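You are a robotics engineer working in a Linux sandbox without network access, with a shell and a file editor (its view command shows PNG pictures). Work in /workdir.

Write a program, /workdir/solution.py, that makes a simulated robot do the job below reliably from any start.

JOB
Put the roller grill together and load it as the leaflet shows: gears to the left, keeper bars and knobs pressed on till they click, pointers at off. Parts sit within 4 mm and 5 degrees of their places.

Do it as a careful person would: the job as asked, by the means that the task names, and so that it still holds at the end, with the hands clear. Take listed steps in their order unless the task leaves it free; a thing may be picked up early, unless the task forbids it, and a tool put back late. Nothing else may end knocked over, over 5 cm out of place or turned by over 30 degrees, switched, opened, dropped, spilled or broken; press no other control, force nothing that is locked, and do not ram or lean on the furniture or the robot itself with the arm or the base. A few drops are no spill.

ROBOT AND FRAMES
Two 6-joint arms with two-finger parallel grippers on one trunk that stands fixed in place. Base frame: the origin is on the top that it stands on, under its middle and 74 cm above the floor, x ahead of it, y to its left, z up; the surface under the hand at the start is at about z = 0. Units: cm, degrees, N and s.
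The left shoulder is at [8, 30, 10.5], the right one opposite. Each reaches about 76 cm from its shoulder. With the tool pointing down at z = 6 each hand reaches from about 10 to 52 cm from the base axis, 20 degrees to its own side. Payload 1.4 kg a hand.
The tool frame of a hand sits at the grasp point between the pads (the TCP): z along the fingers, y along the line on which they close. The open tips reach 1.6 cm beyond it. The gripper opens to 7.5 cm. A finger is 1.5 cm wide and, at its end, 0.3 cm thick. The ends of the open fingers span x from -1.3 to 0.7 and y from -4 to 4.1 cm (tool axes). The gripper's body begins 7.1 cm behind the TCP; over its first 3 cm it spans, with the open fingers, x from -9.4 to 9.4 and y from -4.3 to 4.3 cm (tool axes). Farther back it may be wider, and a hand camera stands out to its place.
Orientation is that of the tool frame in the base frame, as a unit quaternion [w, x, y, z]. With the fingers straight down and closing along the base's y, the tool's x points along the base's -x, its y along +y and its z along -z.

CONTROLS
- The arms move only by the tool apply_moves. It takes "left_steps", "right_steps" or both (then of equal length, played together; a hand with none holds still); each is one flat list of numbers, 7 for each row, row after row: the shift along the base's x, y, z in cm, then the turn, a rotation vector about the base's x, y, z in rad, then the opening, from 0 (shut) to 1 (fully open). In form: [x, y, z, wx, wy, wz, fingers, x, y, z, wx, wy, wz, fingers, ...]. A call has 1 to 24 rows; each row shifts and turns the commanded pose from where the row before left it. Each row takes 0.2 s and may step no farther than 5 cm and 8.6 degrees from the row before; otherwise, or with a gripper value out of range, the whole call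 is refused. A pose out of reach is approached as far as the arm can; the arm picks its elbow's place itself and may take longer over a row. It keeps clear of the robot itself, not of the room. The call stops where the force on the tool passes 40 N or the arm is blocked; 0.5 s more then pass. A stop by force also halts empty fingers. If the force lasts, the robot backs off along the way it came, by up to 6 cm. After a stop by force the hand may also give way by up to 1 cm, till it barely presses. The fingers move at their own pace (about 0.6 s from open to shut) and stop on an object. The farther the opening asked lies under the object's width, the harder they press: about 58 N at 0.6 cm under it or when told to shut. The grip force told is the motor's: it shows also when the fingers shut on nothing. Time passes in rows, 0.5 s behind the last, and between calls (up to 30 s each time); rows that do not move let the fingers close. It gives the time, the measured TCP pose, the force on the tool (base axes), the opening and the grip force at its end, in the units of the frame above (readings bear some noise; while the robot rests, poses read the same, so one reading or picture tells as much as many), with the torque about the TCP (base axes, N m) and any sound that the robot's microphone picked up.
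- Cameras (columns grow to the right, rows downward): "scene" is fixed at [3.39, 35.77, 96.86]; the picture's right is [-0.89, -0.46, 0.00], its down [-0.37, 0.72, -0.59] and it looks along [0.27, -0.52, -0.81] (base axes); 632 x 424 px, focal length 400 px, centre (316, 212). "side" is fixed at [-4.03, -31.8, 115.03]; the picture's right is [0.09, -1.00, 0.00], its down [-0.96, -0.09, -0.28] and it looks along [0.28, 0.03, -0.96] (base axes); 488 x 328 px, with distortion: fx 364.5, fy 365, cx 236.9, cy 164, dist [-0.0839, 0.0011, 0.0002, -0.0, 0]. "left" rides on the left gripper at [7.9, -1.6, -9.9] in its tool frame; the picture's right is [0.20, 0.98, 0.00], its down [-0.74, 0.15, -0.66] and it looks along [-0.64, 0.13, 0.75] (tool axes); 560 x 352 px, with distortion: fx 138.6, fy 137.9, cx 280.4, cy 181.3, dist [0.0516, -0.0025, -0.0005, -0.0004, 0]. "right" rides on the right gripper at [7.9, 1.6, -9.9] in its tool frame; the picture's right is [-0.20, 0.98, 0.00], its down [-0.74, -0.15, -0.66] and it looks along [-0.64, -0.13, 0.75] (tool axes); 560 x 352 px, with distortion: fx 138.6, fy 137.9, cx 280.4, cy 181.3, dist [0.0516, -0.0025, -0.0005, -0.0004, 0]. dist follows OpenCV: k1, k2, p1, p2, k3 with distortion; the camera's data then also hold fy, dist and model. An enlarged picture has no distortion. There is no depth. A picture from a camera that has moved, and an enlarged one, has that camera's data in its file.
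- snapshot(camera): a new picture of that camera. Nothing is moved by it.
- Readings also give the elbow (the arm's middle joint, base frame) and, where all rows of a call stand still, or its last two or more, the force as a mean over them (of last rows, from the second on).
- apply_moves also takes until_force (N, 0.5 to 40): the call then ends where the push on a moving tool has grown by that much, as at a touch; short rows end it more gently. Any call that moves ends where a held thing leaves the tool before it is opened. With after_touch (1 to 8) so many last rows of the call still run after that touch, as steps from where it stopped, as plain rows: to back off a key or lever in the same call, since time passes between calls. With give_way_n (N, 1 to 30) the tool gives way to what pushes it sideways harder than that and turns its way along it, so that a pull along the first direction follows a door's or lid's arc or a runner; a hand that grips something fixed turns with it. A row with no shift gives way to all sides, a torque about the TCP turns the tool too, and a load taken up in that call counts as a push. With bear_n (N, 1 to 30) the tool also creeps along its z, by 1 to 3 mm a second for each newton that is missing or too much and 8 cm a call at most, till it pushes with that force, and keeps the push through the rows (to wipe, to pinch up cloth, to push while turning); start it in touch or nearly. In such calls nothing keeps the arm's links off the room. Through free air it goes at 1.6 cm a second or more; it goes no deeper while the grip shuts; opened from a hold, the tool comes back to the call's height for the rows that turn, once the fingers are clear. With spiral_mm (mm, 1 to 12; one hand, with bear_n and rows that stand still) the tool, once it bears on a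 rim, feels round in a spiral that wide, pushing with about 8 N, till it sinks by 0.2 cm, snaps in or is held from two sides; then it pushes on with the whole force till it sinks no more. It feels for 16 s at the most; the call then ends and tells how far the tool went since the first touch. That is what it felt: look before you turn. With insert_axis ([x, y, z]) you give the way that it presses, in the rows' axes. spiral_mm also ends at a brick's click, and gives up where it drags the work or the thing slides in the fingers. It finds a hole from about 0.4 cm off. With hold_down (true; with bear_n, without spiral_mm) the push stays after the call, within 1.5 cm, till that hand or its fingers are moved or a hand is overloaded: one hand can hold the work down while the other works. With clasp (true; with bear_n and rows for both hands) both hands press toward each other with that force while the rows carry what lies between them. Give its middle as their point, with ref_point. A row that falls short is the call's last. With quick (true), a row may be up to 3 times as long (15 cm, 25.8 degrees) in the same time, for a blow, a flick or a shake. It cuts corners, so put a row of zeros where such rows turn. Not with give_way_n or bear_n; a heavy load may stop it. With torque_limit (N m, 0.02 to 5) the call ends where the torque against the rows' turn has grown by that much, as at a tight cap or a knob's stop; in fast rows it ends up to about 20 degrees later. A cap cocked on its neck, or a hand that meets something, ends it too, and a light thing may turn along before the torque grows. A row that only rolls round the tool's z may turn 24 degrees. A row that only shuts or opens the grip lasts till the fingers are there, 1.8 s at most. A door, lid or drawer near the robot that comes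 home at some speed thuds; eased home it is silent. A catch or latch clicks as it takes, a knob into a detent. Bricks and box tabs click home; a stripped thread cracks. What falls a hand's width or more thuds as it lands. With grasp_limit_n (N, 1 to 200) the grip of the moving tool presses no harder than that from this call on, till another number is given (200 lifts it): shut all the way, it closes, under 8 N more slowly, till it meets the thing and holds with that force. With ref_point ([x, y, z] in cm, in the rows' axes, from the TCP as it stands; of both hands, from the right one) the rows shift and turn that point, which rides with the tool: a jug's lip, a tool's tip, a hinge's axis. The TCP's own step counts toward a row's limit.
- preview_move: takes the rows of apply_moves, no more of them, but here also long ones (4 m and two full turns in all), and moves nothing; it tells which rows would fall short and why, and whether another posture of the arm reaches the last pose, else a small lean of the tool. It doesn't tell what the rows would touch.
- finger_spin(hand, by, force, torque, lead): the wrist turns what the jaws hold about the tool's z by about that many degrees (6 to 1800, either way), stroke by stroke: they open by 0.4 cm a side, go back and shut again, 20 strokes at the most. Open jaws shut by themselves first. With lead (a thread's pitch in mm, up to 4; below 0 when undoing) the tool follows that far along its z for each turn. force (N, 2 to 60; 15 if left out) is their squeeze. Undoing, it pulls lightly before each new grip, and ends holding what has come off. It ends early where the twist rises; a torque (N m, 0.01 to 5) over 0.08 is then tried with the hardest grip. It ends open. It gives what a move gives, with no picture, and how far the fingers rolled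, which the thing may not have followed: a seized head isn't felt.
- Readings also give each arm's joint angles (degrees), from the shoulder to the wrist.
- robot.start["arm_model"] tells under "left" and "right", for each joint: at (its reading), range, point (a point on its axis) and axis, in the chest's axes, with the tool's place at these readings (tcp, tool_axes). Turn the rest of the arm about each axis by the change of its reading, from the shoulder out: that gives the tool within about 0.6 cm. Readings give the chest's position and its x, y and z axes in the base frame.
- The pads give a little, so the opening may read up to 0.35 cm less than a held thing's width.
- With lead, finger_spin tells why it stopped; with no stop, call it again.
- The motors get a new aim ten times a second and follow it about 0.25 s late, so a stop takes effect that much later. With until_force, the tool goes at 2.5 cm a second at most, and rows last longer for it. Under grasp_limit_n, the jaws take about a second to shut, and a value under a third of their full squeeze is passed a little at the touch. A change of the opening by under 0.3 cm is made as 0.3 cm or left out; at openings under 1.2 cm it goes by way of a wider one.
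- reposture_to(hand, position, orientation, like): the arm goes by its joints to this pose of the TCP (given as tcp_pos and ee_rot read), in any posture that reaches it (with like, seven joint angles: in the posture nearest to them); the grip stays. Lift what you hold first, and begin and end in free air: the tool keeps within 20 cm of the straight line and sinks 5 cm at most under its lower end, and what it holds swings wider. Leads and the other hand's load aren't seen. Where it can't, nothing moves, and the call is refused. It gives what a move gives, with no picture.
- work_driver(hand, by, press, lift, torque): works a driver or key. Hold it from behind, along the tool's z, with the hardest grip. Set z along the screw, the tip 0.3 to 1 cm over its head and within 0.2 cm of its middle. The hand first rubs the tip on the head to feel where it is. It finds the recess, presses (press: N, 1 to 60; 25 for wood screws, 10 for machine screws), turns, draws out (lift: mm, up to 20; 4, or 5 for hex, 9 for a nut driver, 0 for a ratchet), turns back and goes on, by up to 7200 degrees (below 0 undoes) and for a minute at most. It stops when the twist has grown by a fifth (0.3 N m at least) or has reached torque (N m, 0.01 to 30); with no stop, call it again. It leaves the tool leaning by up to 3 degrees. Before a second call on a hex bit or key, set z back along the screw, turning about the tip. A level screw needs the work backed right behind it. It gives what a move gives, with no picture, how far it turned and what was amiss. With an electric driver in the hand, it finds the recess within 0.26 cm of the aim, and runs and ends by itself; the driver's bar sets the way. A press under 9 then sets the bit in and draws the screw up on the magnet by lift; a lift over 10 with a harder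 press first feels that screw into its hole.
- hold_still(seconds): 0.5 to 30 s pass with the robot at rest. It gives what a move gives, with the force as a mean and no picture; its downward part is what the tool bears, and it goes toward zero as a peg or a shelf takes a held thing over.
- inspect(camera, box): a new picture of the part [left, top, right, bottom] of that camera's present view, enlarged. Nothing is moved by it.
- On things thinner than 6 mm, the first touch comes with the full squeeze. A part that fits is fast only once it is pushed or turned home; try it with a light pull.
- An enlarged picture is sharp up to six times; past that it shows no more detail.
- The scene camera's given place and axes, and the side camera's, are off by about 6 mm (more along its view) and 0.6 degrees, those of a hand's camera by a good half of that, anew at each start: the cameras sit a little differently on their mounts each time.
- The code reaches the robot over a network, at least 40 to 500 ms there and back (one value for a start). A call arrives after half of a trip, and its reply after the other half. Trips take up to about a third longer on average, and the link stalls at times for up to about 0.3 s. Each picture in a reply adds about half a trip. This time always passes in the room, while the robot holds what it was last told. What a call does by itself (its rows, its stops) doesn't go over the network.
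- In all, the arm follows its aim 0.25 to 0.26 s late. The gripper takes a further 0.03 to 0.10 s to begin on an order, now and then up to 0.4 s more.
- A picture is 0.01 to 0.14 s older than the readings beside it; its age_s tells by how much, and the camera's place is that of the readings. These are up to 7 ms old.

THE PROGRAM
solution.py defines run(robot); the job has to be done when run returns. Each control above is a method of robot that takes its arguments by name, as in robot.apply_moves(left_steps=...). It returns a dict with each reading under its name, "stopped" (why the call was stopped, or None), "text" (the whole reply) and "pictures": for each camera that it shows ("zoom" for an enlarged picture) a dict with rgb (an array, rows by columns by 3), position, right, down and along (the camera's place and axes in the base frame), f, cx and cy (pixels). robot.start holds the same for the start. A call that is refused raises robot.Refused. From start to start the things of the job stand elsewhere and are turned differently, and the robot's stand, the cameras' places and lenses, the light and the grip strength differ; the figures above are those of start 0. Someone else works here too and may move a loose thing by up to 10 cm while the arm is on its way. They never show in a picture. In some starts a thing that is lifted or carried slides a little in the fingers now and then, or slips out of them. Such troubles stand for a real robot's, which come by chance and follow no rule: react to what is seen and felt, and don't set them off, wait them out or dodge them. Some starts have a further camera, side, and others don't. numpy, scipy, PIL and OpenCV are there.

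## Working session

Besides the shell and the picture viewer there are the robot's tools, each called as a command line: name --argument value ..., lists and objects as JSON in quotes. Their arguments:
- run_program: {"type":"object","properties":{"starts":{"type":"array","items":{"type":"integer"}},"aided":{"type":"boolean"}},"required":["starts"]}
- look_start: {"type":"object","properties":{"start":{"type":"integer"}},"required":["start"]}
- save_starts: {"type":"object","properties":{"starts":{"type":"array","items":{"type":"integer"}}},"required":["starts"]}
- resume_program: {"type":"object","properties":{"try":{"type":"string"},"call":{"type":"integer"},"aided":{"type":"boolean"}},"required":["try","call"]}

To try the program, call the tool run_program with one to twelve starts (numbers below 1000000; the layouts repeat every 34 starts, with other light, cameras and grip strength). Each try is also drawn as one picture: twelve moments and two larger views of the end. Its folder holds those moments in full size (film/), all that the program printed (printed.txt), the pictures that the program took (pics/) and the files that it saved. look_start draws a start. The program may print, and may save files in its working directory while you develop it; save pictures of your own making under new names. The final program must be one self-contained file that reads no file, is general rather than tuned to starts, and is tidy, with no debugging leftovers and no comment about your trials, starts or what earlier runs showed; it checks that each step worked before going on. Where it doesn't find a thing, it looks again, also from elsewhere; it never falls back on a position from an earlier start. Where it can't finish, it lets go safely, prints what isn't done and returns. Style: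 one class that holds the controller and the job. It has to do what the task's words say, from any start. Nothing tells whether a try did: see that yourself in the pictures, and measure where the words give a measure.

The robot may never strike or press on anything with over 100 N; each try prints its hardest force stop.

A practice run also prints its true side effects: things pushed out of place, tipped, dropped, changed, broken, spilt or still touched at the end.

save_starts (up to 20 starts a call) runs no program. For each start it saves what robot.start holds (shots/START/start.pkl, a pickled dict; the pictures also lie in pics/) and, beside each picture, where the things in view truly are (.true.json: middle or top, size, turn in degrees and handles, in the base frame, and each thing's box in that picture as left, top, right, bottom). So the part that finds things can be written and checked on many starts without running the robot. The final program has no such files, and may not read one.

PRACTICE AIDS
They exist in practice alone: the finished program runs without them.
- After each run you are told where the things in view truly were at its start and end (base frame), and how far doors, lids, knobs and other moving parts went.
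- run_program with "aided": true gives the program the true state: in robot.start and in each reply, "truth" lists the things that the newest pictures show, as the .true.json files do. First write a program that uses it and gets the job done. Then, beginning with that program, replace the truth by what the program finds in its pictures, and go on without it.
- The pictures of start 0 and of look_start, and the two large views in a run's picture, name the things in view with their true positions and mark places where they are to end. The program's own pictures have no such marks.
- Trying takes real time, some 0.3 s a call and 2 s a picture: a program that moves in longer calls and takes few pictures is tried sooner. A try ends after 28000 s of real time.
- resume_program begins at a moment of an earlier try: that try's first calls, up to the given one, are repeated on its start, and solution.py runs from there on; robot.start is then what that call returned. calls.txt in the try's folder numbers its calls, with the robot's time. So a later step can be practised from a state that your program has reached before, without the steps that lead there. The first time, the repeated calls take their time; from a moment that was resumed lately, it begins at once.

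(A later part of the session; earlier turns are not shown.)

run_program --starts '[371,366,348,349,350,370,354,369,367,356]'

```text
start 371: the program ran to its end; ended at 2515 s after 1272 calls; force stops 1, the hardest at 40 N; side effects: none; picture: runs/043_start371/film.png
truly, at the start (base frame, cm): roller grill middle [33.7, 21.3, 5.6], turned -87.0 degrees; drip pan middle [24.3, -7.1, 1.2], turned 86.0 degrees; steel roller middle [6.7, 45.6, 1.4], turned -37.0 degrees; steel roller middle [22.5, 49.4, 2.7], turned -80.0 degrees; steel roller middle [27.2, 50.3, 2.7], turned -80.0 degrees; steel roller middle [32.0, 51.1, 2.7], turned -80.0 degrees; steel roller middle [36.7, 52.0, 2.7], turned -80.0 degrees; bratwurst middle [52.6, -3.0, 2.1], turned -1.0 degrees; bratwurst middle [55.3, -27.4, 1.1], turned -151.0 degrees; bratwurst middle [52.5, -11.8, 2.1], turned -1.0 degrees; bratwurst middle [63.7, -5.2, 1.1], turned 98.0 degrees; keeper bar middle [31.1, -21.2, 0.7], turned -88.0 degrees; dial knob middle [62.6, 55.3, 1.0], turned -179.0 degrees; keeper bar middle [33.2, -30.8, 0.7], turned -61.0 degrees; dial knob middle [60.3, 61.3, 1.0], turned 127.0 degrees; roller rest middle [27.2, 50.3, 1.4], turned -80.0 degrees
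truly, at the end (base frame, cm): roller grill middle [33.7, 21.3, 5.6], turned -87.0 degrees; drip pan middle [33.3, 17.5, 2.4], turned -86.0 degrees; steel roller middle [26.8, 17.1, 7.8], turned -87.0 degrees; steel roller middle [41.1, 18.0, 7.8], turned -87.0 degrees; steel roller middle [37.6, 17.7, 7.8], turned -87.0 degrees; steel roller middle [34.0, 17.6, 7.8], turned -87.0 degrees; steel roller middle [30.3, 17.4, 7.8], turned -87.0 degrees; bratwurst middle [39.3, 18.1, 9.4], turned -87.0 degrees; bratwurst middle [35.8, 17.6, 9.4], turned -87.0 degrees; bratwurst middle [32.1, 17.4, 9.3], turned 93.0 degrees; bratwurst middle [28.5, 17.3, 9.4], turned 93.0 degrees; keeper bar middle [34.5, 7.2, 10.7], turned -87.0 degrees; dial knob middle [28.8, 32.0, 11.0], turned -86.0 degrees; keeper bar middle [33.3, 27.8, 10.7], turned -87.0 degrees; dial knob middle [38.4, 32.6, 11.0], turned -87.0 degrees; roller rest middle [27.2, 50.3, 1.4], turned -80.0 degrees

start 366: the program ran to its end; ended at 1191 s after 752 calls; force stops 0; side effects: none; picture: runs/043_start366/film.png
truly, at the start (base frame, cm): roller grill middle [40.2, -8.5, 5.6], turned -88.0 degrees; drip pan middle [33.4, -37.5, 1.2], turned -93.0 degrees; steel roller middle [25.0, 24.0, 2.7], turned -96.0 degrees; steel roller middle [29.8, 23.5, 2.7], turned -96.0 degrees; steel roller middle [34.5, 23.1, 2.7], turned -96.0 degrees; steel roller middle [39.3, 22.6, 2.7], turned -96.0 degrees; steel roller middle [44.1, 22.2, 2.7], turned -96.0 degrees; bratwurst middle [66.7, -54.0, 1.1], turned -99.0 degrees; bratwurst middle [46.3, -60.9, 1.1], turned -86.0 degrees; bratwurst middle [53.8, -45.3, 2.1], turned -3.0 degrees; bratwurst middle [51.9, -57.1, 1.4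], turned -79.0 degrees; keeper bar middle [32.5, -49.8, 0.7], turned -90.0 degrees; dial knob middle [51.3, 21.0, 1.0], turned -138.0 degrees; keeper bar middle [24.4, -58.4, 0.7], turned 62.0 degrees; dial knob middle [62.6, 27.7, 1.0], turned -152.0 degrees; roller rest middle [34.5, 23.1, 1.4], turned -96.0 degrees
truly, at the end (base frame, cm): roller grill middle [40.2, -8.5, 5.6], turned -88.0 degrees; drip pan middle [39.6, -12.3, 2.4], turned -88.0 degrees; steel roller middle [47.5, -12.0, 7.8], turned -88.0 degrees; steel roller middle [43.9, -12.0, 7.8], turned -88.0 degrees; steel roller middle [40.3, -12.2, 7.8], turned -88.0 degrees; steel roller middle [36.7, -12.4, 7.8], turned -88.0 degrees; steel roller middle [33.1, -12.5, 7.8], turned -88.0 degrees; bratwurst middle [34.9, -12.2, 9.4], turned 92.0 degrees; bratwurst middle [42.1, -12.0, 9.3], turned 92.0 degrees; bratwurst middle [45.7, -12.0, 9.3], turned 92.0 degrees; bratwurst middle [38.5, -12.0, 9.3], turned 92.0 degrees; keeper bar middle [40.0, -2.0, 10.7], turned -88.0 degrees; dial knob middle [45.2, 2.7, 11.0], turned -88.0 degrees; keeper bar middle [40.6, -22.5, 10.7], turned 91.0 degrees; dial knob middle [35.6, 2.4, 11.0], turned -88.0 degrees; sausage board middle [53.9, -43.0, 1.1], turned -3.0 degrees

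start 348: the program ran to its end; ended at 1311 s after 854 calls; force stops 0; side effects: none; picture: runs/043_start348/film.png
truly, at the start (base frame, cm): roller grill middle [29.4, -5.8, 5.6], turned 172.0 degrees; drip pan middle [21.9, -33.1, 1.2], turned -178.0 degrees; steel roller middle [19.5, 21.2, 2.7], turned -94.0 degrees; steel roller middle [24.3, 20.8, 2.7], turned -94.0 degrees; steel roller middle [29.1, 20.5, 2.7], turned -94.0 degrees; steel roller middle [33.9, 20.2, 2.7], turned -94.0 degrees; steel roller middle [38.6, 19.8, 2.7], turned -94.0 degrees; bratwurst middle [64.4, -27.5, 1.1], turned -8.0 degrees; bratwurst middle [53.7, -39.5, 2.1], turned -2.0 degrees; bratwurst middle [58.6, -59.0, 1.1], turned -175.0 degrees; bratwurst middle [53.4, -48.3, 2.1], turned -2.0 degrees; keeper bar middle [17.3, -47.2, 0.7], turned 90.0 degrees; dial knob middle [52.1, 29.4, 1.0], turned 39.0 degrees; keeper bar middle [30.3, -58.5, 0.7], turned -114.0 degrees; dial knob middle [59.7, 25.4, 1.0], turned 81.0 degrees; roller rest middle [29.1, 20.5, 1.4], turned -94.0 degrees
truly, at the end (base frame, cm): roller grill middle [29.4, -5.8, 5.6], turned 172.0 degrees; drip pan middle [25.7, -4.3, 2.4], turned 172.0 degrees; steel roller middle [26.7, 2.0, 7.8], turned 172.0 degrees; steel roller middle [26.3, -1.7, 7.8], turned 172.0 degrees; steel roller middle [25.7, -5.2, 7.8], turned 172.0 degrees; steel roller middle [25.2, -8.8, 7.8], turned 172.0 degrees; steel roller middle [24.7, -12.4, 7.8], turned 172.0 degrees; bratwurst middle [26.5, 0.1, 9.3], turned -8.0 degrees; bratwurst middle [24.8, -10.5, 9.3], turned -8.0 degrees; bratwurst middle [26.0, -3.4, 9.4], turned 172.0 degrees; bratwurst middle [25.4, -7.0, 9.3], turned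 -8.0 degrees; keeper bar middle [15.5, -3.7, 10.7], turned 171.0 degrees; dial knob middle [39.5, -12.7, 11.0], turned 174.0 degrees; keeper bar middle [35.8, -6.7, 10.7], turned -8.0 degrees; dial knob middle [40.9, -3.2, 11.0], turned 172.0 degrees; roller rest middle [29.1, 20.5, 1.4], turned -94.0 degrees

start 349: the program ran to its end; ended at 1501 s after 883 calls; force stops 0; side effects: none; picture: runs/043_start349/film.png
truly, at the start (base frame, cm): roller grill middle [34.6, -3.8, 5.6], turned -98.0 degrees; drip pan middle [29.7, -32.3, 1.2], turned -89.0 degrees; steel roller middle [15.0, 29.6, 1.4], turned -98.0 degrees; steel roller middle [28.2, 25.9, 2.7], turned -94.0 degrees; steel roller middle [33.0, 25.5, 2.7], turned -94.0 degrees; steel roller middle [37.8, 25.2, 2.7], turned -94.0 degrees; steel roller middle [42.5, 24.8, 2.7], turned -94.0 degrees; bratwurst middle [49.4, -28.7, 2.1], turned 9.0 degrees; bratwurst middle [50.6, -55.3, 1.1], turned 165.0 degrees; bratwurst middle [50.7, -37.4, 2.1], turned 9.0 degrees; bratwurst middle [54.9, -48.4, 1.1], turned -153.0 degrees; keeper bar middle [29.5, -46.2, 0.7], turned -84.0 degrees; dial knob middle [54.1, 31.8, 1.0], turned -117.0 degrees; keeper bar middle [8.5, -52.6, 0.7], turned 54.0 degrees; dial knob middle [60.7, 38.3, 1.0], turned -22.0 degrees; roller rest middle [33.0, 25.5, 1.4], turned -94.0 degrees
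truly, at the end (base frame, cm): roller grill middle [34.6, -3.8, 5.6], turned -98.0 degrees; drip pan middle [33.4, -7.4, 2.4], turned -98.0 degrees; steel roller middle [30.4, -7.1, 7.8], turned -98.0 degrees; steel roller middle [37.6, -8.1, 7.8], turned -98.0 degrees; steel roller middle [41.2, -8.7, 7.8], turned -98.0 degrees; steel roller middle [26.9, -6.6, 7.8], turned -98.0 degrees; steel roller middle [34.0, -7.7, 7.8], turned -98.0 degrees; bratwurst middle [35.8, -7.8, 9.4], turned 82.0 degrees; bratwurst middle [28.7, -6.6, 9.4], turned -98.0 degrees; bratwurst middle [39.4, -8.4, 9.4], turned 82.0 degrees; bratwurst middle [32.2, -7.3, 9.3], turned -98.0 degrees; keeper bar middle [35.5, 2.7, 10.7], turned -98.0 degrees; dial knob middle [41.4, 6.4, 11.0], turned -98.0 degrees; keeper bar middle [32.6, -17.7, 10.7], turned 82.0 degrees; dial knob middle [31.9, 7.7, 11.0], turned -97.0 degrees; roller rest middle [32.9, 25.5, 1.4], turned -94.0 degrees

start 350: the program ran to its end; ended at 1062 s after 723 calls; force stops 0; side effects: none; picture: runs/043_start350/film.png
truly, at the start (base frame, cm): roller grill middle [35.5, 1.4, 5.6], turned -98.0 degrees; drip pan middle [29.0, -25.8, 1.2], turned -90.0 degrees; steel roller middle [19.5, 20.2, 1.4], turned 88.0 degrees; steel roller middle [32.3, 32.3, 2.7], turned -94.0 degrees; steel roller middle [37.1, 32.0, 2.7], turned -94.0 degrees; steel roller middle [41.9, 31.6, 2.7], turned -94.0 degrees; steel roller middle [46.6, 31.2, 2.7], turned -94.0 degrees; bratwurst middle [55.3, -21.6, 2.1], turned -5.0 degrees; bratwurst middle [38.6, -47.8, 1.1], turned -91.0 degrees; bratwurst middle [54.4, -30.4, 2.1], turned -5.0 degrees; bratwurst middle [55.8, -47.1, 1.1], turned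 -160.0 degrees; keeper bar middle [32.4, -38.4, 0.7], turned -91.0 degrees; dial knob middle [56.7, 29.0, 1.0], turned 92.0 degrees; keeper bar middle [22.8, -45.9, 0.7], turned 82.0 degrees; dial knob middle [60.4, 36.0, 1.0], turned -179.0 degrees; roller rest middle [37.1, 32.0, 1.4], turned -94.0 degrees
truly, at the end (base frame, cm): roller grill middle [35.5, 1.4, 5.6], turned -98.0 degrees; drip pan middle [34.2, -2.3, 2.4], turned -97.0 degrees; steel roller middle [27.8, -1.4, 7.8], turned -98.0 degrees; steel roller middle [38.5, -2.9, 7.8], turned -98.0 degrees; steel roller middle [42.2, -3.3, 7.8], turned -98.0 degrees; steel roller middle [35.0, -2.4, 7.8], turned -98.0 degrees; steel roller middle [31.5, -2.0, 7.8], turned -98.0 degrees; bratwurst middle [33.3, -2.0, 9.4], turned 82.0 degrees; bratwurst middle [40.3, -3.1, 9.3], turned 82.0 degrees; bratwurst middle [36.8, -2.5, 9.4], turned 82.0 degrees; bratwurst middle [29.7, -1.6, 9.3], turned -98.0 degrees; keeper bar middle [33.7, -12.6, 10.7], turned -98.0 degrees; dial knob middle [32.8, 12.9, 11.0], turned -98.0 degrees; keeper bar middle [36.4, 7.8, 10.7], turned -98.0 degrees; dial knob middle [42.3, 11.6, 11.0], turned -98.0 degrees; roller rest middle [37.0, 31.9, 1.4], turned -94.0 degrees

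start 370: the program ran to its end; ended at 1075 s after 749 calls; force stops 0; side effects: none; picture: runs/043_start370/film.png
truly, at the start (base frame, cm): roller grill middle [33.3, -16.1, 5.6], turned -90.0 degrees; drip pan middle [26.6, -42.5, 1.2], turned -89.0 degrees; steel roller middle [16.2, 13.2, 1.4], turned 86.0 degrees; steel roller middle [25.9, 18.1, 2.7], turned -89.0 degrees; steel roller middle [30.7, 18.2, 2.7], turned -89.0 degrees; steel roller middle [35.5, 18.3, 2.7], turned -89.0 degrees; steel roller middle [40.3, 18.3, 2.7], turned -89.0 degrees; bratwurst middle [56.4, -34.2, 1.1], turned 168.0 degrees; bratwurst middle [47.5, -43.3, 2.1], turned 0.0 degrees; bratwurst middle [49.0, -64.9, 1.1], turned -88.0 degrees; bratwurst middle [47.5, -52.1, 2.1], turned 0.0 degrees; keeper bar middle [22.8, -55.1, 0.7], turned -90.0 degrees; dial knob middle [50.5, 13.8, 1.0], turned 86.0 degrees; keeper bar middle [28.2, -65.4, 0.7], turned -54.0 degrees; dial knob middle [60.3, 15.7, 1.0], turned 122.0 degrees; roller rest middle [30.7, 18.2, 1.4], turned -89.0 degrees
truly, at the end (base frame, cm): roller grill middle [33.3, -16.1, 5.6], turned -90.0 degrees; drip pan middle [32.4, -19.8, 2.4], turned -90.0 degrees; steel roller middle [40.5, -20.0, 7.8], turned -90.0 degrees; steel roller middle [36.9, -19.8, 7.8], turned -90.0 degrees; steel roller middle [33.3, -19.8, 7.8], turned -90.0 degrees; steel roller middle [29.7, -19.7, 7.8], turned -90.0 degrees; steel roller middle [26.1, -20.0, 7.8], turned -90.0 degrees; bratwurst middle [27.9, -19.8, 9.4], turned -90.0 degrees; bratwurst middle [38.7, -19.9, 9.3], turned 90.0 degrees; bratwurst middle [31.5, -19.7, 9.3], turned 90.0 degrees; bratwurst middle [35.1, -19.8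, 9.3], turned 90.0 degrees; keeper bar middle [33.3, -9.6, 10.7], turned -90.0 degrees; dial knob middle [38.7, -5.1, 11.0], turned -90.0 degrees; keeper bar middle [33.3, -30.2, 10.7], turned 90.0 degrees; dial knob middle [29.1, -5.0, 11.0], turned -90.0 degrees; sausage board middle [47.5, -45.8, 1.1], turned 0.0 degrees

start 354: the program ran to its end; ended at 1327 s after 844 calls; force stops 0; side effects: none; picture: runs/043_start354/film.png
truly, at the start (base frame, cm): roller grill middle [38.4, 22.6, 5.6], turned -91.0 degrees; drip pan middle [19.6, -6.1, 1.2], turned 89.0 degrees; steel roller middle [18.8, 46.1, 1.4], turned -113.0 degrees; steel roller middle [31.4, 53.5, 2.7], turned -94.0 degrees; steel roller middle [36.2, 53.2, 2.7], turned -94.0 degrees; steel roller middle [41.0, 52.8, 2.7], turned -94.0 degrees; steel roller middle [45.8, 52.5, 2.7], turned -94.0 degrees; bratwurst middle [37.8, -2.4, 1.1], turned 75.0 degrees; bratwurst middle [52.5, -8.3, 2.1], turned 0.0 degrees; bratwurst middle [33.1, -25.5, 1.1], turned 164.0 degrees; bratwurst middle [54.7, -24.6, 1.1], turned 160.0 degrees; keeper bar middle [32.5, -19.8, 0.7], turned -90.0 degrees; dial knob middle [56.9, 47.6, 1.0], turned 150.0 degrees; keeper bar middle [25.4, -35.0, 0.7], turned 102.0 degrees; dial knob middle [61.3, 54.8, 1.0], turned -56.0 degrees; roller rest middle [36.2, 53.2, 1.4], turned -94.0 degrees
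truly, at the end (base frame, cm): roller grill middle [38.4, 22.6, 5.6], turned -91.0 degrees; drip pan middle [37.4, 18.7, 2.4], turned -91.0 degrees; steel roller middle [45.6, 18.7, 7.8], turned -91.0 degrees; steel roller middle [41.9, 18.8, 7.8], turned -91.0 degrees; steel roller middle [38.3, 18.8, 7.8], turned -91.0 degrees; steel roller middle [34.8, 18.8, 7.8], turned -91.0 degrees; steel roller middle [31.1, 19.1, 7.8], turned -91.0 degrees; bratwurst middle [43.8, 18.8, 9.3], turned -91.0 degrees; bratwurst middle [40.2, 18.8, 9.4], turned -91.0 degrees; bratwurst middle [33.0, 19.0, 9.3], turned -91.0 degrees; bratwurst middle [36.6, 18.8, 9.4], turned -91.0 degrees; keeper bar middle [38.5, 29.1, 10.7], turned 90.0 degrees; dial knob middle [34.4, 33.7, 11.0], turned -89.0 degrees; keeper bar middle [38.2, 8.5, 10.7], turned -91.0 degrees; dial knob middle [44.0, 33.6, 11.0], turned -91.0 degrees; roller rest middle [36.0, 53.2, 1.4], turned -94.0 degrees

start 369: the program ran to its end; ended at 1882 s after 1007 calls; force stops 1, the hardest at 40 N; side effects: none; picture: runs/043_start369/film.png
truly, at the start (base frame, cm): roller grill middle [29.6, -7.9, 5.6], turned 177.0 degrees; drip pan middle [25.7, -32.6, 1.2], turned -87.0 degrees; steel roller middle [17.4, 16.5, 1.4], turned -90.0 degrees; steel roller middle [27.4, 23.2, 2.7], turned -85.0 degrees; steel roller middle [32.1, 23.6, 2.7], turned -85.0 degrees; steel roller middle [36.9, 24.0, 2.7], turned -85.0 degrees; steel roller middle [41.7, 24.4, 2.7], turned -85.0 degrees; bratwurst middle [54.0, -28.5, 2.1], turned 10.0 degrees; bratwurst middle [54.1, -53.5, 1.1], turned 156.0 degrees; bratwurst middle [55.6, -37.1, 2.1], turned 10.0 degrees; bratwurst middle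 [31.5, -57.2, 1.1], turned 131.0 degrees; keeper bar middle [28.5, -45.9, 0.7], turned -91.0 degrees; dial knob middle [48.5, 24.1, 1.0], turned -109.0 degrees; keeper bar middle [27.5, -49.4, 0.7], turned -90.0 degrees; dial knob middle [62.0, 25.1, 1.0], turned -21.0 degrees; roller rest middle [32.1, 23.6, 1.4], turned -85.0 degrees
truly, at the end (base frame, cm): roller grill middle [29.6, -7.9, 5.6], turned 177.0 degrees; drip pan middle [25.9, -6.8, 2.4], turned 176.0 degrees; steel roller middle [25.9, -4.0, 7.8], turned 177.0 degrees; steel roller middle [25.9, -7.6, 7.8], turned 177.0 degrees; steel roller middle [25.5, -14.9, 7.8], turned 177.0 degrees; steel roller middle [26.2, -0.5, 7.8], turned 177.0 degrees; steel roller middle [25.7, -11.2, 7.8], turned 177.0 degrees; bratwurst middle [25.9, -5.9, 9.4], turned -3.0 degrees; bratwurst middle [26.1, -2.2, 9.4], turned 177.0 degrees; bratwurst middle [25.6, -9.4, 9.4], turned -3.0 degrees; bratwurst middle [25.5, -13.1, 9.3], turned 177.0 degrees; keeper bar middle [36.1, -8.3, 10.7], turned -3.0 degrees; dial knob middle [40.2, -13.9, 11.0], turned 178.0 degrees; keeper bar middle [15.5, -7.1, 10.7], turned -4.0 degrees; dial knob middle [40.8, -4.4, 11.0], turned 177.0 degrees; roller rest middle [32.0, 23.6, 1.4], turned -85.0 degrees

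start 367: the program ran to its end; ended at 1352 s after 762 calls; force stops 0; side effects: none; picture: runs/043_start367/film.png
truly, at the start (base frame, cm): roller grill middle [38.6, -5.0, 5.6], turned -84.0 degrees; drip pan middle [30.5, -32.5, 1.2], turned -86.0 degrees; steel roller middle [22.0, 18.8, 1.4], turned 92.0 degrees; steel roller middle [31.7, 25.0, 2.7], turned -90.0 degrees; steel roller middle [36.5, 25.0, 2.7], turned -90.0 degrees; steel roller middle [41.3, 25.0, 2.7], turned -90.0 degrees; steel roller middle [46.1, 25.0, 2.7], turned -90.0 degrees; bratwurst middle [61.3, -51.6, 1.1], turned 12.0 degrees; bratwurst middle [59.5, -32.7, 2.1], turned -12.0 degrees; bratwurst middle [58.6, -37.0, 2.1], turned -12.0 degrees; bratwurst middle [57.7, -41.3, 2.1], turned -12.0 degrees; keeper bar middle [27.0, -48.2, 0.7], turned -85.0 degrees; dial knob middle [51.9, 28.5, 1.0], turned -171.0 degrees; keeper bar middle [35.7, -57.5, 0.7], turned 77.0 degrees; dial knob middle [55.2, 36.3, 1.0], turned 115.0 degrees; roller rest middle [36.5, 25.0, 1.4], turned -90.0 degrees
truly, at the end (base frame, cm): roller grill middle [38.6, -5.0, 5.6], turned -84.0 degrees; drip pan middle [38.3, -8.7, 2.4], turned -84.0 degrees; steel roller middle [31.8, -9.5, 7.8], turned -84.0 degrees; steel roller middle [46.2, -8.1, 7.8], turned -84.0 degrees; steel roller middle [42.5, -8.4, 7.8], turned -84.0 degrees; steel roller middle [38.9, -8.7, 7.8], turned -84.0 degrees; steel roller middle [35.3, -9.0, 7.8], turned -84.0 degrees; bratwurst middle [33.5, -9.2, 9.4], turned 96.0 degrees; bratwurst middle [37.1, -9.0, 9.4], turned 96.0 degrees; bratwurst middle [44.3, -8.2, 9.3], turned 96.0 degrees; bratwurst middle [40.7, -8.6, 9.3], turned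 96.0 degrees; keeper bar middle [37.9, 1.5, 10.7], turned -84.0 degrees; dial knob middle [42.9, 6.5, 11.0], turned -84.0 degrees; keeper bar middle [40.0, -19.0, 10.7], turned 96.0 degrees; dial knob middle [33.3, 5.5, 11.0], turned -85.0 degrees; roller rest middle [36.5, 25.0, 1.4], turned -90.0 degrees

start 356: the program ran to its end; ended at 1040 s after 743 calls; force stops 0; side effects: none; picture: runs/043_start356/film.png
truly, at the start (base frame, cm): roller grill middle [36.7, 0.6, 5.6], turned -84.0 degrees; drip pan middle [28.8, -27.1, 1.2], turned -92.0 degrees; steel roller middle [17.7, 24.3, 1.4], turned 93.0 degrees; steel roller middle [30.3, 30.1, 2.7], turned -84.0 degrees; steel roller middle [35.0, 30.6, 2.7], turned -84.0 degrees; steel roller middle [39.8, 31.2, 2.7], turned -84.0 degrees; steel roller middle [44.6, 31.7, 2.7], turned -84.0 degrees; bratwurst middle [50.9, -22.5, 2.1], turned 3.0 degrees; bratwurst middle [51.2, -26.9, 2.1], turned 3.0 degrees; bratwurst middle [51.4, -31.3, 2.1], turned 3.0 degrees; bratwurst middle [53.0, -47.6, 1.1], turned 140.0 degrees; keeper bar middle [28.9, -41.4, 0.7], turned -86.0 degrees; dial knob middle [54.6, 28.7, 1.0], turned -90.0 degrees; keeper bar middle [32.8, -47.8, 0.7], turned 77.0 degrees; dial knob middle [56.9, 36.0, 1.0], turned 87.0 degrees; roller rest middle [35.0, 30.6, 1.4], turned -84.0 degrees
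truly, at the end (base frame, cm): roller grill middle [36.7, 0.6, 5.6], turned -84.0 degrees; drip pan middle [36.3, -3.3, 2.4], turned -84.0 degrees; steel roller middle [37.0, -3.3, 7.8], turned -84.0 degrees; steel roller middle [33.4, -3.6, 7.8], turned -84.0 degrees; steel roller middle [29.8, -4.1, 7.8], turned -84.0 degrees; steel roller middle [44.2, -2.6, 7.8], turned -84.0 degrees; steel roller middle [40.6, -2.8, 7.8], turned -84.0 degrees; bratwurst middle [31.6, -3.5, 9.4], turned 96.0 degrees; bratwurst middle [42.5, -2.7, 9.3], turned 96.0 degrees; bratwurst middle [38.8, -2.9, 9.3], turned 96.0 degrees; bratwurst middle [35.2, -3.3, 9.3], turned -84.0 degrees; keeper bar middle [38.0, -13.5, 10.7], turned -85.0 degrees; dial knob middle [40.9, 12.0, 11.0], turned -85.0 degrees; keeper bar middle [36.0, 7.0, 10.7], turned 95.0 degrees; dial knob middle [31.4, 11.1, 11.0], turned -82.0 degrees; roller rest middle [35.0, 30.6, 1.4], turned -84.0 degrees
```

```bash
cd /workdir && cp -r src old/src_1420; for s in 371 366 348 349 350 370 354 369 367 356; do echo "== $s"; grep -h "SETBACK\|STOP\|GIVEUP\|astray v\|NOTALL\|pop" runs/043_start$s/log.txt | cut -c1-220; cat runs/043_start$s/printed.txt | head -5; done
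```

```text
== 371
[261] SETBACK in bring : the drip pan doesn't sit in its place @ confirm
[504] SETBACK in bring : it can't be found @ fetch approach plan plan
[546] astray v121 [37 52 0]
[546] SETBACK in bring : it can't be found @ fetch approach plan plan
[582] SETBACK in bring : the roller isn't where it was seen @ fetch approach sight_loose sight_loose
[631] astray v140 [-5 17 0]
[631] SETBACK in bring : it can't be found @ fetch approach plan plan
[679] astray v151 [-5 17 0]
[679] SETBACK in bring : it can't be found @ fetch approach plan plan
[722] SETBACK in look_from_above : there is no free way for the left arm @ travel
[731] astray v162 [-5 17 0]
[731] SETBACK in bring : it can't be found @ fetch approach plan plan
[766] NOTALLOWED
[770] NOTALLOWED
[778] NOTALLOWED
[783] NOTALLOWED
[786] NOTALLOWED
[1038] STOP stopped in row 3 (left hand): the force on the tool passed its limit at 40 N (the readings are from after the stop); the commanded
[1040] SETBACK in bring : the left arm met something @ fetch grasp steer steer drive drive
== 366
[591] SETBACK in mount : the bratwurst hangs up @ mount present line_up guide
== 348
[426] TEXT heard: pop
[506] SETBACK in bring : the knob isn't where it was seen @ fetch grasp sight_loose sight_loose
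[596] SETBACK in bring : the knob doesn't sit in its place @ confirm
== 349
[363] SETBACK in hover : the right arm met something @ travel drive drive
[412] SETBACK in bring : it can't be found @ fetch approach plan plan
[508] TEXT heard: pop
[508] SETBACK in mount : the keeper bar didn't click @ mount press
[544] TEXT heard: pop
[562] SETBACK in bring : the fingers missed the keeper bar @ fetch grasp
== 350
== 370
== 354
== 369
[368] SETBACK in mount : the grill isn't where it was seen @ mount present sight_seat sight_seat sight_grill
[406] SETBACK in bring : it can't be found @ fetch approach plan plan
[512] TEXT heard: pop
[515] TEXT heard: pop
[578] SETBACK in mount : the grill isn't where it was seen @ mount present sight_seat sight_seat sight_grill
[636] STOP stopped in row 4 (left hand): the arm was blocked; the commanded pose is now the measured one
[639] SETBACK in mount : the knob didn't click @ mount press
[702] SETBACK in bring : the knob doesn't sit in its place @ confirm
[767] STOP stopped in row 3 (left hand): the force on the tool passed its limit at 40 N (the readings are from after the stop); the commanded
[769] SETBACK in bring : the left arm met something @ fetch grasp steer steer drive drive
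== 367
== 356
[405] TEXT heard: pop
[563] SETBACK in mount : the bratwurst hangs up @ mount present line_up guide
[644] STOP stopped in row 7 (right hand): the held thing left the tool; the commanded pose is now the measured one
[646] SETBACK in bring : the bratwurst slipped out of the fingers @ fetch lift drive drive send
```

```bash
cd /workdir && cat src/h_job.py
```

```text
    # ------------------------------------------------------------ taking and placing

    def approach(self, kind, seat):
        """Chooses a thing for the seat and a way to bring it there, and looks at it from close above."""
        things = [thing for thing in self.loose(kind) if self.in_grill(thing)] or self.loose(kind)
        tolerance = 0.5
        for _ in range(9):
            plan = self.plan(things, seat)
            arm, before = plan.arm, plan.thing.pose
            arm.opening, tool, self.focus = kind.width + 2.5, before @ plan.grasp, before[:3, 3] * (1, 1, 0)
            descent = angles_for(arm, backed_off(tool, np.linspace(plan.rise, 0, 7)[:, None]))[0]
            if not (self.attempt(self.hover, arm, backed_off(tool, plan.rise)) and self.allowed(arm, descent)):
                self.tried += [tool] * 4
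                continue
            things = [plan.thing]
            self.sight_loose(arm, plan.thing, True)
            if length(offset(kind, plan.thing.pose, before) * (1, 1, 1, 0, 5, 5)) < tolerance:
                return plan
            tolerance += 0.2
        raise Setback(f"no hand gets at the {kind.name}")

    def grasp(self, plan):
        arm, thing, kind = plan.arm, plan.thing, plan.thing.kind
        self.tried.append(thing.pose @ plan.grasp)
        arm.opening = kind.width + kind.gap
        self.steer(arm, np.eye(4), backed_off(thing.pose @ plan.grasp, LIFT), 0.4, 2)
        self.sight_loose(arm, thing, False)
        for rise, tolerance, tries in ((LIFT / 2, 0.2, 4), (0, 0.15, 5)):
            self.steer(arm, np.eye(4), backed_off(thing.pose @ plan.grasp, rise), tolerance, tries)
        self.set_fingers(arm, 0, kind.squeeze)
        require(kind is PAN or abs(arm.width - kind.width) < 0.5, f"the fingers missed the {kind.name}")
        thing.grip, thing.ideal, thing.width = inverse(arm.hand) @ thing.pose, inverse(plan.grasp), arm.width
        arm.load, thing.origin = thing, thing.pose

    def fetch(self, kind, seat):
        """Takes a thing for the seat into a hand that can bring it there, and gives that arm. A knob on its shaft stays on it."""
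        for _ in range(4):
            plan = self.approach(kind, seat)
            self.grasp(plan)
            self.latched &= kind is KNOB and self.in_grill(plan.thing)
            if self.latched:
                return plan.arm
            self.lift(plan.arm, plan.rise)
            if kind is KEEPER and plan.arm.width < kind.width - 0.19:
                self.tip_over(plan.arm)
                continue
            self.sight_load(plan.arm, self.picture(plan.arm, bounds(kind, plan.thing.pose, 1.5)), (1, 3))
            if plan.spot is None:
                return plan.arm
            self.lay_down(plan.arm, plan.spot)
        raise Setback(f"the {kind.name} can't be passed on to its place")

    def let_go(self, arm, gap, rise):
        thing, arm.load = arm.load, None
        self.set_fingers(arm, thing.kind.width + gap)
        self.lift(arm, rise)

    def lay_down(self, arm, spot):
        thing, kind = arm.load, arm.load.kind
        tool = self.stations(arm, thing, spot, inverse(thing.grip)[None], LIFT, kind.gap)[1][0]
        place = tool @ thing.grip
        self.hover(arm, pose(LIFT * Z) @ tool)
        self.attempt(self.sight_load, arm, self.picture(arm, bounds(kind, thing.pose, 1.5)))
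        self.steer(arm, thing.grip, pose(1.2 * Z) @ place, 0.3, 2)
        self.attempt(self.slide, arm, pose((kind.drop / 2 - 0.1) * Z) @ place @ inverse(thing.grip), 0.4)
        require(arm.load, self.trouble)
        self.let_go(arm, kind.gap, LIFT + 1)
        thing.pose = levelled(kind, thing.pose)

    def lay_aside(self, arm):
        """Lays the held thing on a free spot of the table, or else back where it was."""
        thing, grasps = arm.load, inverse(arm.load.grip)[None]
        spots = self.free_spots(thing, [([[0 if other is arm else np.inf] for other in self.arms], grasps)]) + [(thing.origin, HOPELESS / 2)]
        costs = [self.stations(arm, thing, spot, grasps, LIFT, thing.kind.gap)[0][0] + cost for spot, cost in spots]
        require(min(costs, default=np.inf) < HOPELESS, f"there is no room to lay the {thing.kind.name} down")
        self.lay_down(arm, spots[np.argmin(costs)][0])

    def set_down(self, arm):
        """Lowers the held thing where it is, till it rests on something, and lets go of it."""
        while arm.load.pose[2, 3] > arm.load.kind.height + 0.5:
            height = arm.hand[2, 3]
            self.slide(arm, pose(-Z) @ arm.hand, 0.5)
            if arm.hand[2, 3] > height - 0.4:
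                break
        self.let_go(arm, arm.load.kind.gap, LIFT + 1)

    def tip_over(self, arm):
        """Lays a keeper bar that lay on its side down so far rolled that it falls onto its face."""
        arm.load.grip = arm.load.ideal = arm.load.ideal @ inverse(pose(0.9 * Z, 55 * DEGREE * Y))
        self.lay_aside(arm)

    def guide(self, arm, seat, stop, tolerance, tries):
        """Brings the held thing to an offset from its seat, in short steps; it must not hang up on the way."""
        thing, kind = arm.load, arm.load.kind
        here, stop = offset(kind, thing.pose, self.grill.pose @ seat)[:3], np.add(stop, kind.drop * Z)
        if here[2] < kind.stops[0][2] + kind.drop + 1.5:
            for point in np.linspace(here, stop, int(length(stop - here) / 0.8) + 2)[1:-1]:
                self.steer(arm, thing.grip, self.grill.pose @ pose(point) @ seat, 0.13, 2)
                require(thing.pose[2, 3] < (self.grill.pose @ pose(point) @ seat)[2, 3] + 0.6, f"the {kind.name} hangs up")
        self.steer(arm, thing.grip, self.grill.pose @ pose(stop) @ seat, tolerance, tries)

    def line_up(self, arm, seat, stop):
        """Steers and looks by turns till the held thing stands at an offset from its seat."""
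        kind = arm.load.kind
        lever = max(length(kind.shape.corners).max(), 2.5)
        for count, tolerance in enumerate((0.11, 0.12, 0.14, 0.17, 0.2, 0.25, 0.3, 0.35)):
            self.guide(arm, seat, stop, 0.09, 4)
            before = self.grill.pose
            error = self.sight_seat(arm, seat) - np.r_[np.add(stop, kind.drop * Z), 0, 0, 0]
            if count:
                self.move_grill(before @ untwist(0.6 * twist(inverse(before) @ self.grill.pose)))
            if length(error * (1, 1, 0.3, 0, 0, 0.7 * lever)) < tolerance:
                return
        raise Setback(f"the {kind.name} can't be lined up")

    def press(self, arm, seat):
        """Pushes the held thing down, harder and harder, till it clicks, and opens the fingers; again if the catch lets go."""
        thing, kind = arm.load, arm.load.kind
        for _ in range(4):
            for force in (8, 13, 18, 23, 27):
                if self.latched or not self.bear(arm, thing.pose[:3, 3], force):
                    break
            self.bear(arm, thing.pose[:3, 3], 0)
            require(self.latched, f"the {kind.name} didn't click")
            if kind is KNOB:
                self.attempt(self.trim, arm, seat)
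            self.set_fingers(arm, kind.width + kind.play)
            if self.latched:
                return
            self.set_fingers(arm, 0)
        raise Setback(f"the {kind.name} doesn't stay clicked")

    def trim(self, arm, seat):
        """Turns a knob that is on its shaft till it points the right way."""
        for _ in range(4):
            error = self.sight_seat(arm, seat)[5]
            if abs(error) < 1.5 * DEGREE:
                break
            self.steer(arm, arm.load.grip, arm.load.pose @ spins(Z, -error), 0.12, 2)

    def present(self, arm, seat):
        """Carries the held thing to the grill and lines it up with its seat."""
        thing, kind = arm.load, arm.load.kind
        costs, tools = self.seat_stations(arm, thing, seat, inverse(thing.grip)[None])
        require(costs[0] < HOPELESS, f"the hand can't get the {kind.name} to its place")
        renaming = inverse(tools[0] @ thing.grip) @ self.grill.pose @ pose(kind.drop * Z) @ seat
        thing.grip, thing.ideal = thing.grip @ renaming, thing.ideal @ renaming
        self.hover(arm, pose((kind.stops[0][2] + 0.7) * Z) @ tools[0])
        self.sight_seat(arm, seat, True)
        self.guide(arm, seat, np.add(kind.stops[0], 0.9 * Z), 0.25, 4)
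        self.sight_seat(arm, seat)
        for stop in kind.stops:
            self.line_up(arm, seat, stop)
        self.latched = False

    def centre(self, arm, seat):
        """Checks that the held thing is down in its seat, and makes up for a drift to the side."""
        kind = arm.load.kind
        for count in range(3):
            error = self.sight_seat(arm, seat)[:3] - kind.drop * Z
            if length(error[:2]) < 0.7 * kind.slack or count == 2:
                break
            self.guide(arm, seat, (0, 0, max(error[2], 0)), 0.12, 2)
        require(length(error[:2]) < kind.slack + 0.15 and error[2] < 1, f"the {kind.name} doesn't go into its place")

    def mount(self, arm, seat):
        """Puts the held thing into its seat."""
        kind, lags = arm.load.kind, arm.lags.copy()
        if not self.latched:
            self.present(arm, seat)
            lags = arm.lags.copy()
            self.attempt(self.guide, arm, seat, (0, 0, 0), 0.15, 2)
            require(arm.load, self.trouble)
        (self.press if kind.clicks else self.centre)(arm, seat)
        arm.lags = lags

    def confirm(self, arm, thing, seat):
        """Looks, if need be from several sides, whether a thing sits in its seat; till then it counts as loose."""
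        kind, errors = thing.kind, []
        thing.seat, thing.pose = None, self.grill.pose @ seat
        for count in range(4):
            if count == 2:
                self.attempt(self.find_grill)
            if count or kind is KNOB:
                self.attempt(self.look_from_above, arm, bounds(kind, self.grill.pose @ seat, 2), 22)
            if self.attempt(self.sight_placed, arm, thing, seat):
                errors.append(offset(kind, thing.pose, self.grill.pose @ seat))
                error = np.median(errors, axis=0)
                if length(error[:3] * (1, 1, 0.5 if kind.clicks else 1)) < kind.slack and np.abs(error[3:]).max() < 2.8 * DEGREE:
                    thing.seat = seat
                    return self.move_grill(self.grill.pose)
        thing.pose = levelled(kind, thing.pose)
        raise Setback(f"the {kind.name} doesn't sit in its place")

    def withdraw(self, arm):
        """After a setback: gets a hand that is low down clear of what it was working on."""
        arm.lags = np.array([-FRICTION, FRICTION])
        if not arm.load and arm.opening == 0:
            self.set_fingers(arm, arm.width + 1)
        over_grill = distance(carry(inverse(self.grill.pose), arm.hand[:3, 3]), [around(GRILL.blocks)]) < 4
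        rise = (WALL_TOP + 7 if over_grill else 8) - arm.hand[2, 3]
        if rise > 1:
            self.lift(arm, rise)
        if arm.load:
            arm.load.grip, self.latched = arm.load.ideal, False

    # ------------------------------------------------------------ the job

    def bring(self, kind, seat):
        """One try at getting a thing of this kind into the seat."""
        arm = self.fetch(kind, seat)
        thing, self.grill_known = arm.load, False
        for _ in range(3):
            require(arm.load, self.trouble)
            if self.attempt(self.mount, arm, seat):
                self.attempt(self.let_go, arm, kind.play, max(5, WALL_TOP + 3 - arm.hand[2, 3]))
                return self.confirm(arm, thing, seat)
            self.withdraw(arm)
            self.find_grill()
        raise self.trouble

    def recover(self, kind, failures):
        """Frees the hands and looks again at the grill and at the loose things, the more widely the more has failed."""
        for arm in self.arms:
            self.attempt(self.withdraw, arm)
            if arm.load:
                self.lay_aside(arm)
        self.find_grill()
        for thing in self.loose(kind) * (failures >= 2):
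            thing.score = kind.sure
        self.search([self.focus, *self.spots(8)], [kind], 1 if failures < 2 else 5)
        if self.missing(kind):
            self.seek_astray(kind)

    def install(self, kind, seat):
        self.tried, self.latched = [], False
        for failures in range(7):
            if self.attempt(self.bring, kind, seat):
                return
            trouble = self.trouble
            self.attempt(self.recover, kind, failures)
            require(not any(arm.load for arm in self.arms), self.trouble)
        raise trouble

    def assemble(self):
        for arm in self.arms:
            self.settle(arm)
        for arm in self.arms:
            self.park(arm)
        require(any(self.attempt(self.calibrate) for _ in range(3)), self.trouble)
        self.find_leaflet()
        self.search([*self.spots(0)[:4], *self.spots(8), *self.spots(8)], PARTS, 4)
        self.unseen = []
        for kind in PARTS:
            for seat in kind.seats:
                self.install(kind, seat)

    def work(self):
        try:
            self.assemble()
        except (Setback, self.robot.Refused) as trouble:
            left = [f"{len(kind.seats) - len(self.seated(kind))} x {kind.name}" for kind in PARTS if len(self.seated(kind)) < len(kind.seats)]
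            print(f"Stopped: {trouble}. Not in place: {', '.join(left)}.")
        for arm in self.arms:
            if arm.load and not self.attempt(self.lay_aside, arm) and arm.load:
                self.attempt(self.set_down, arm)
            self.attempt(self.park, arm)
```

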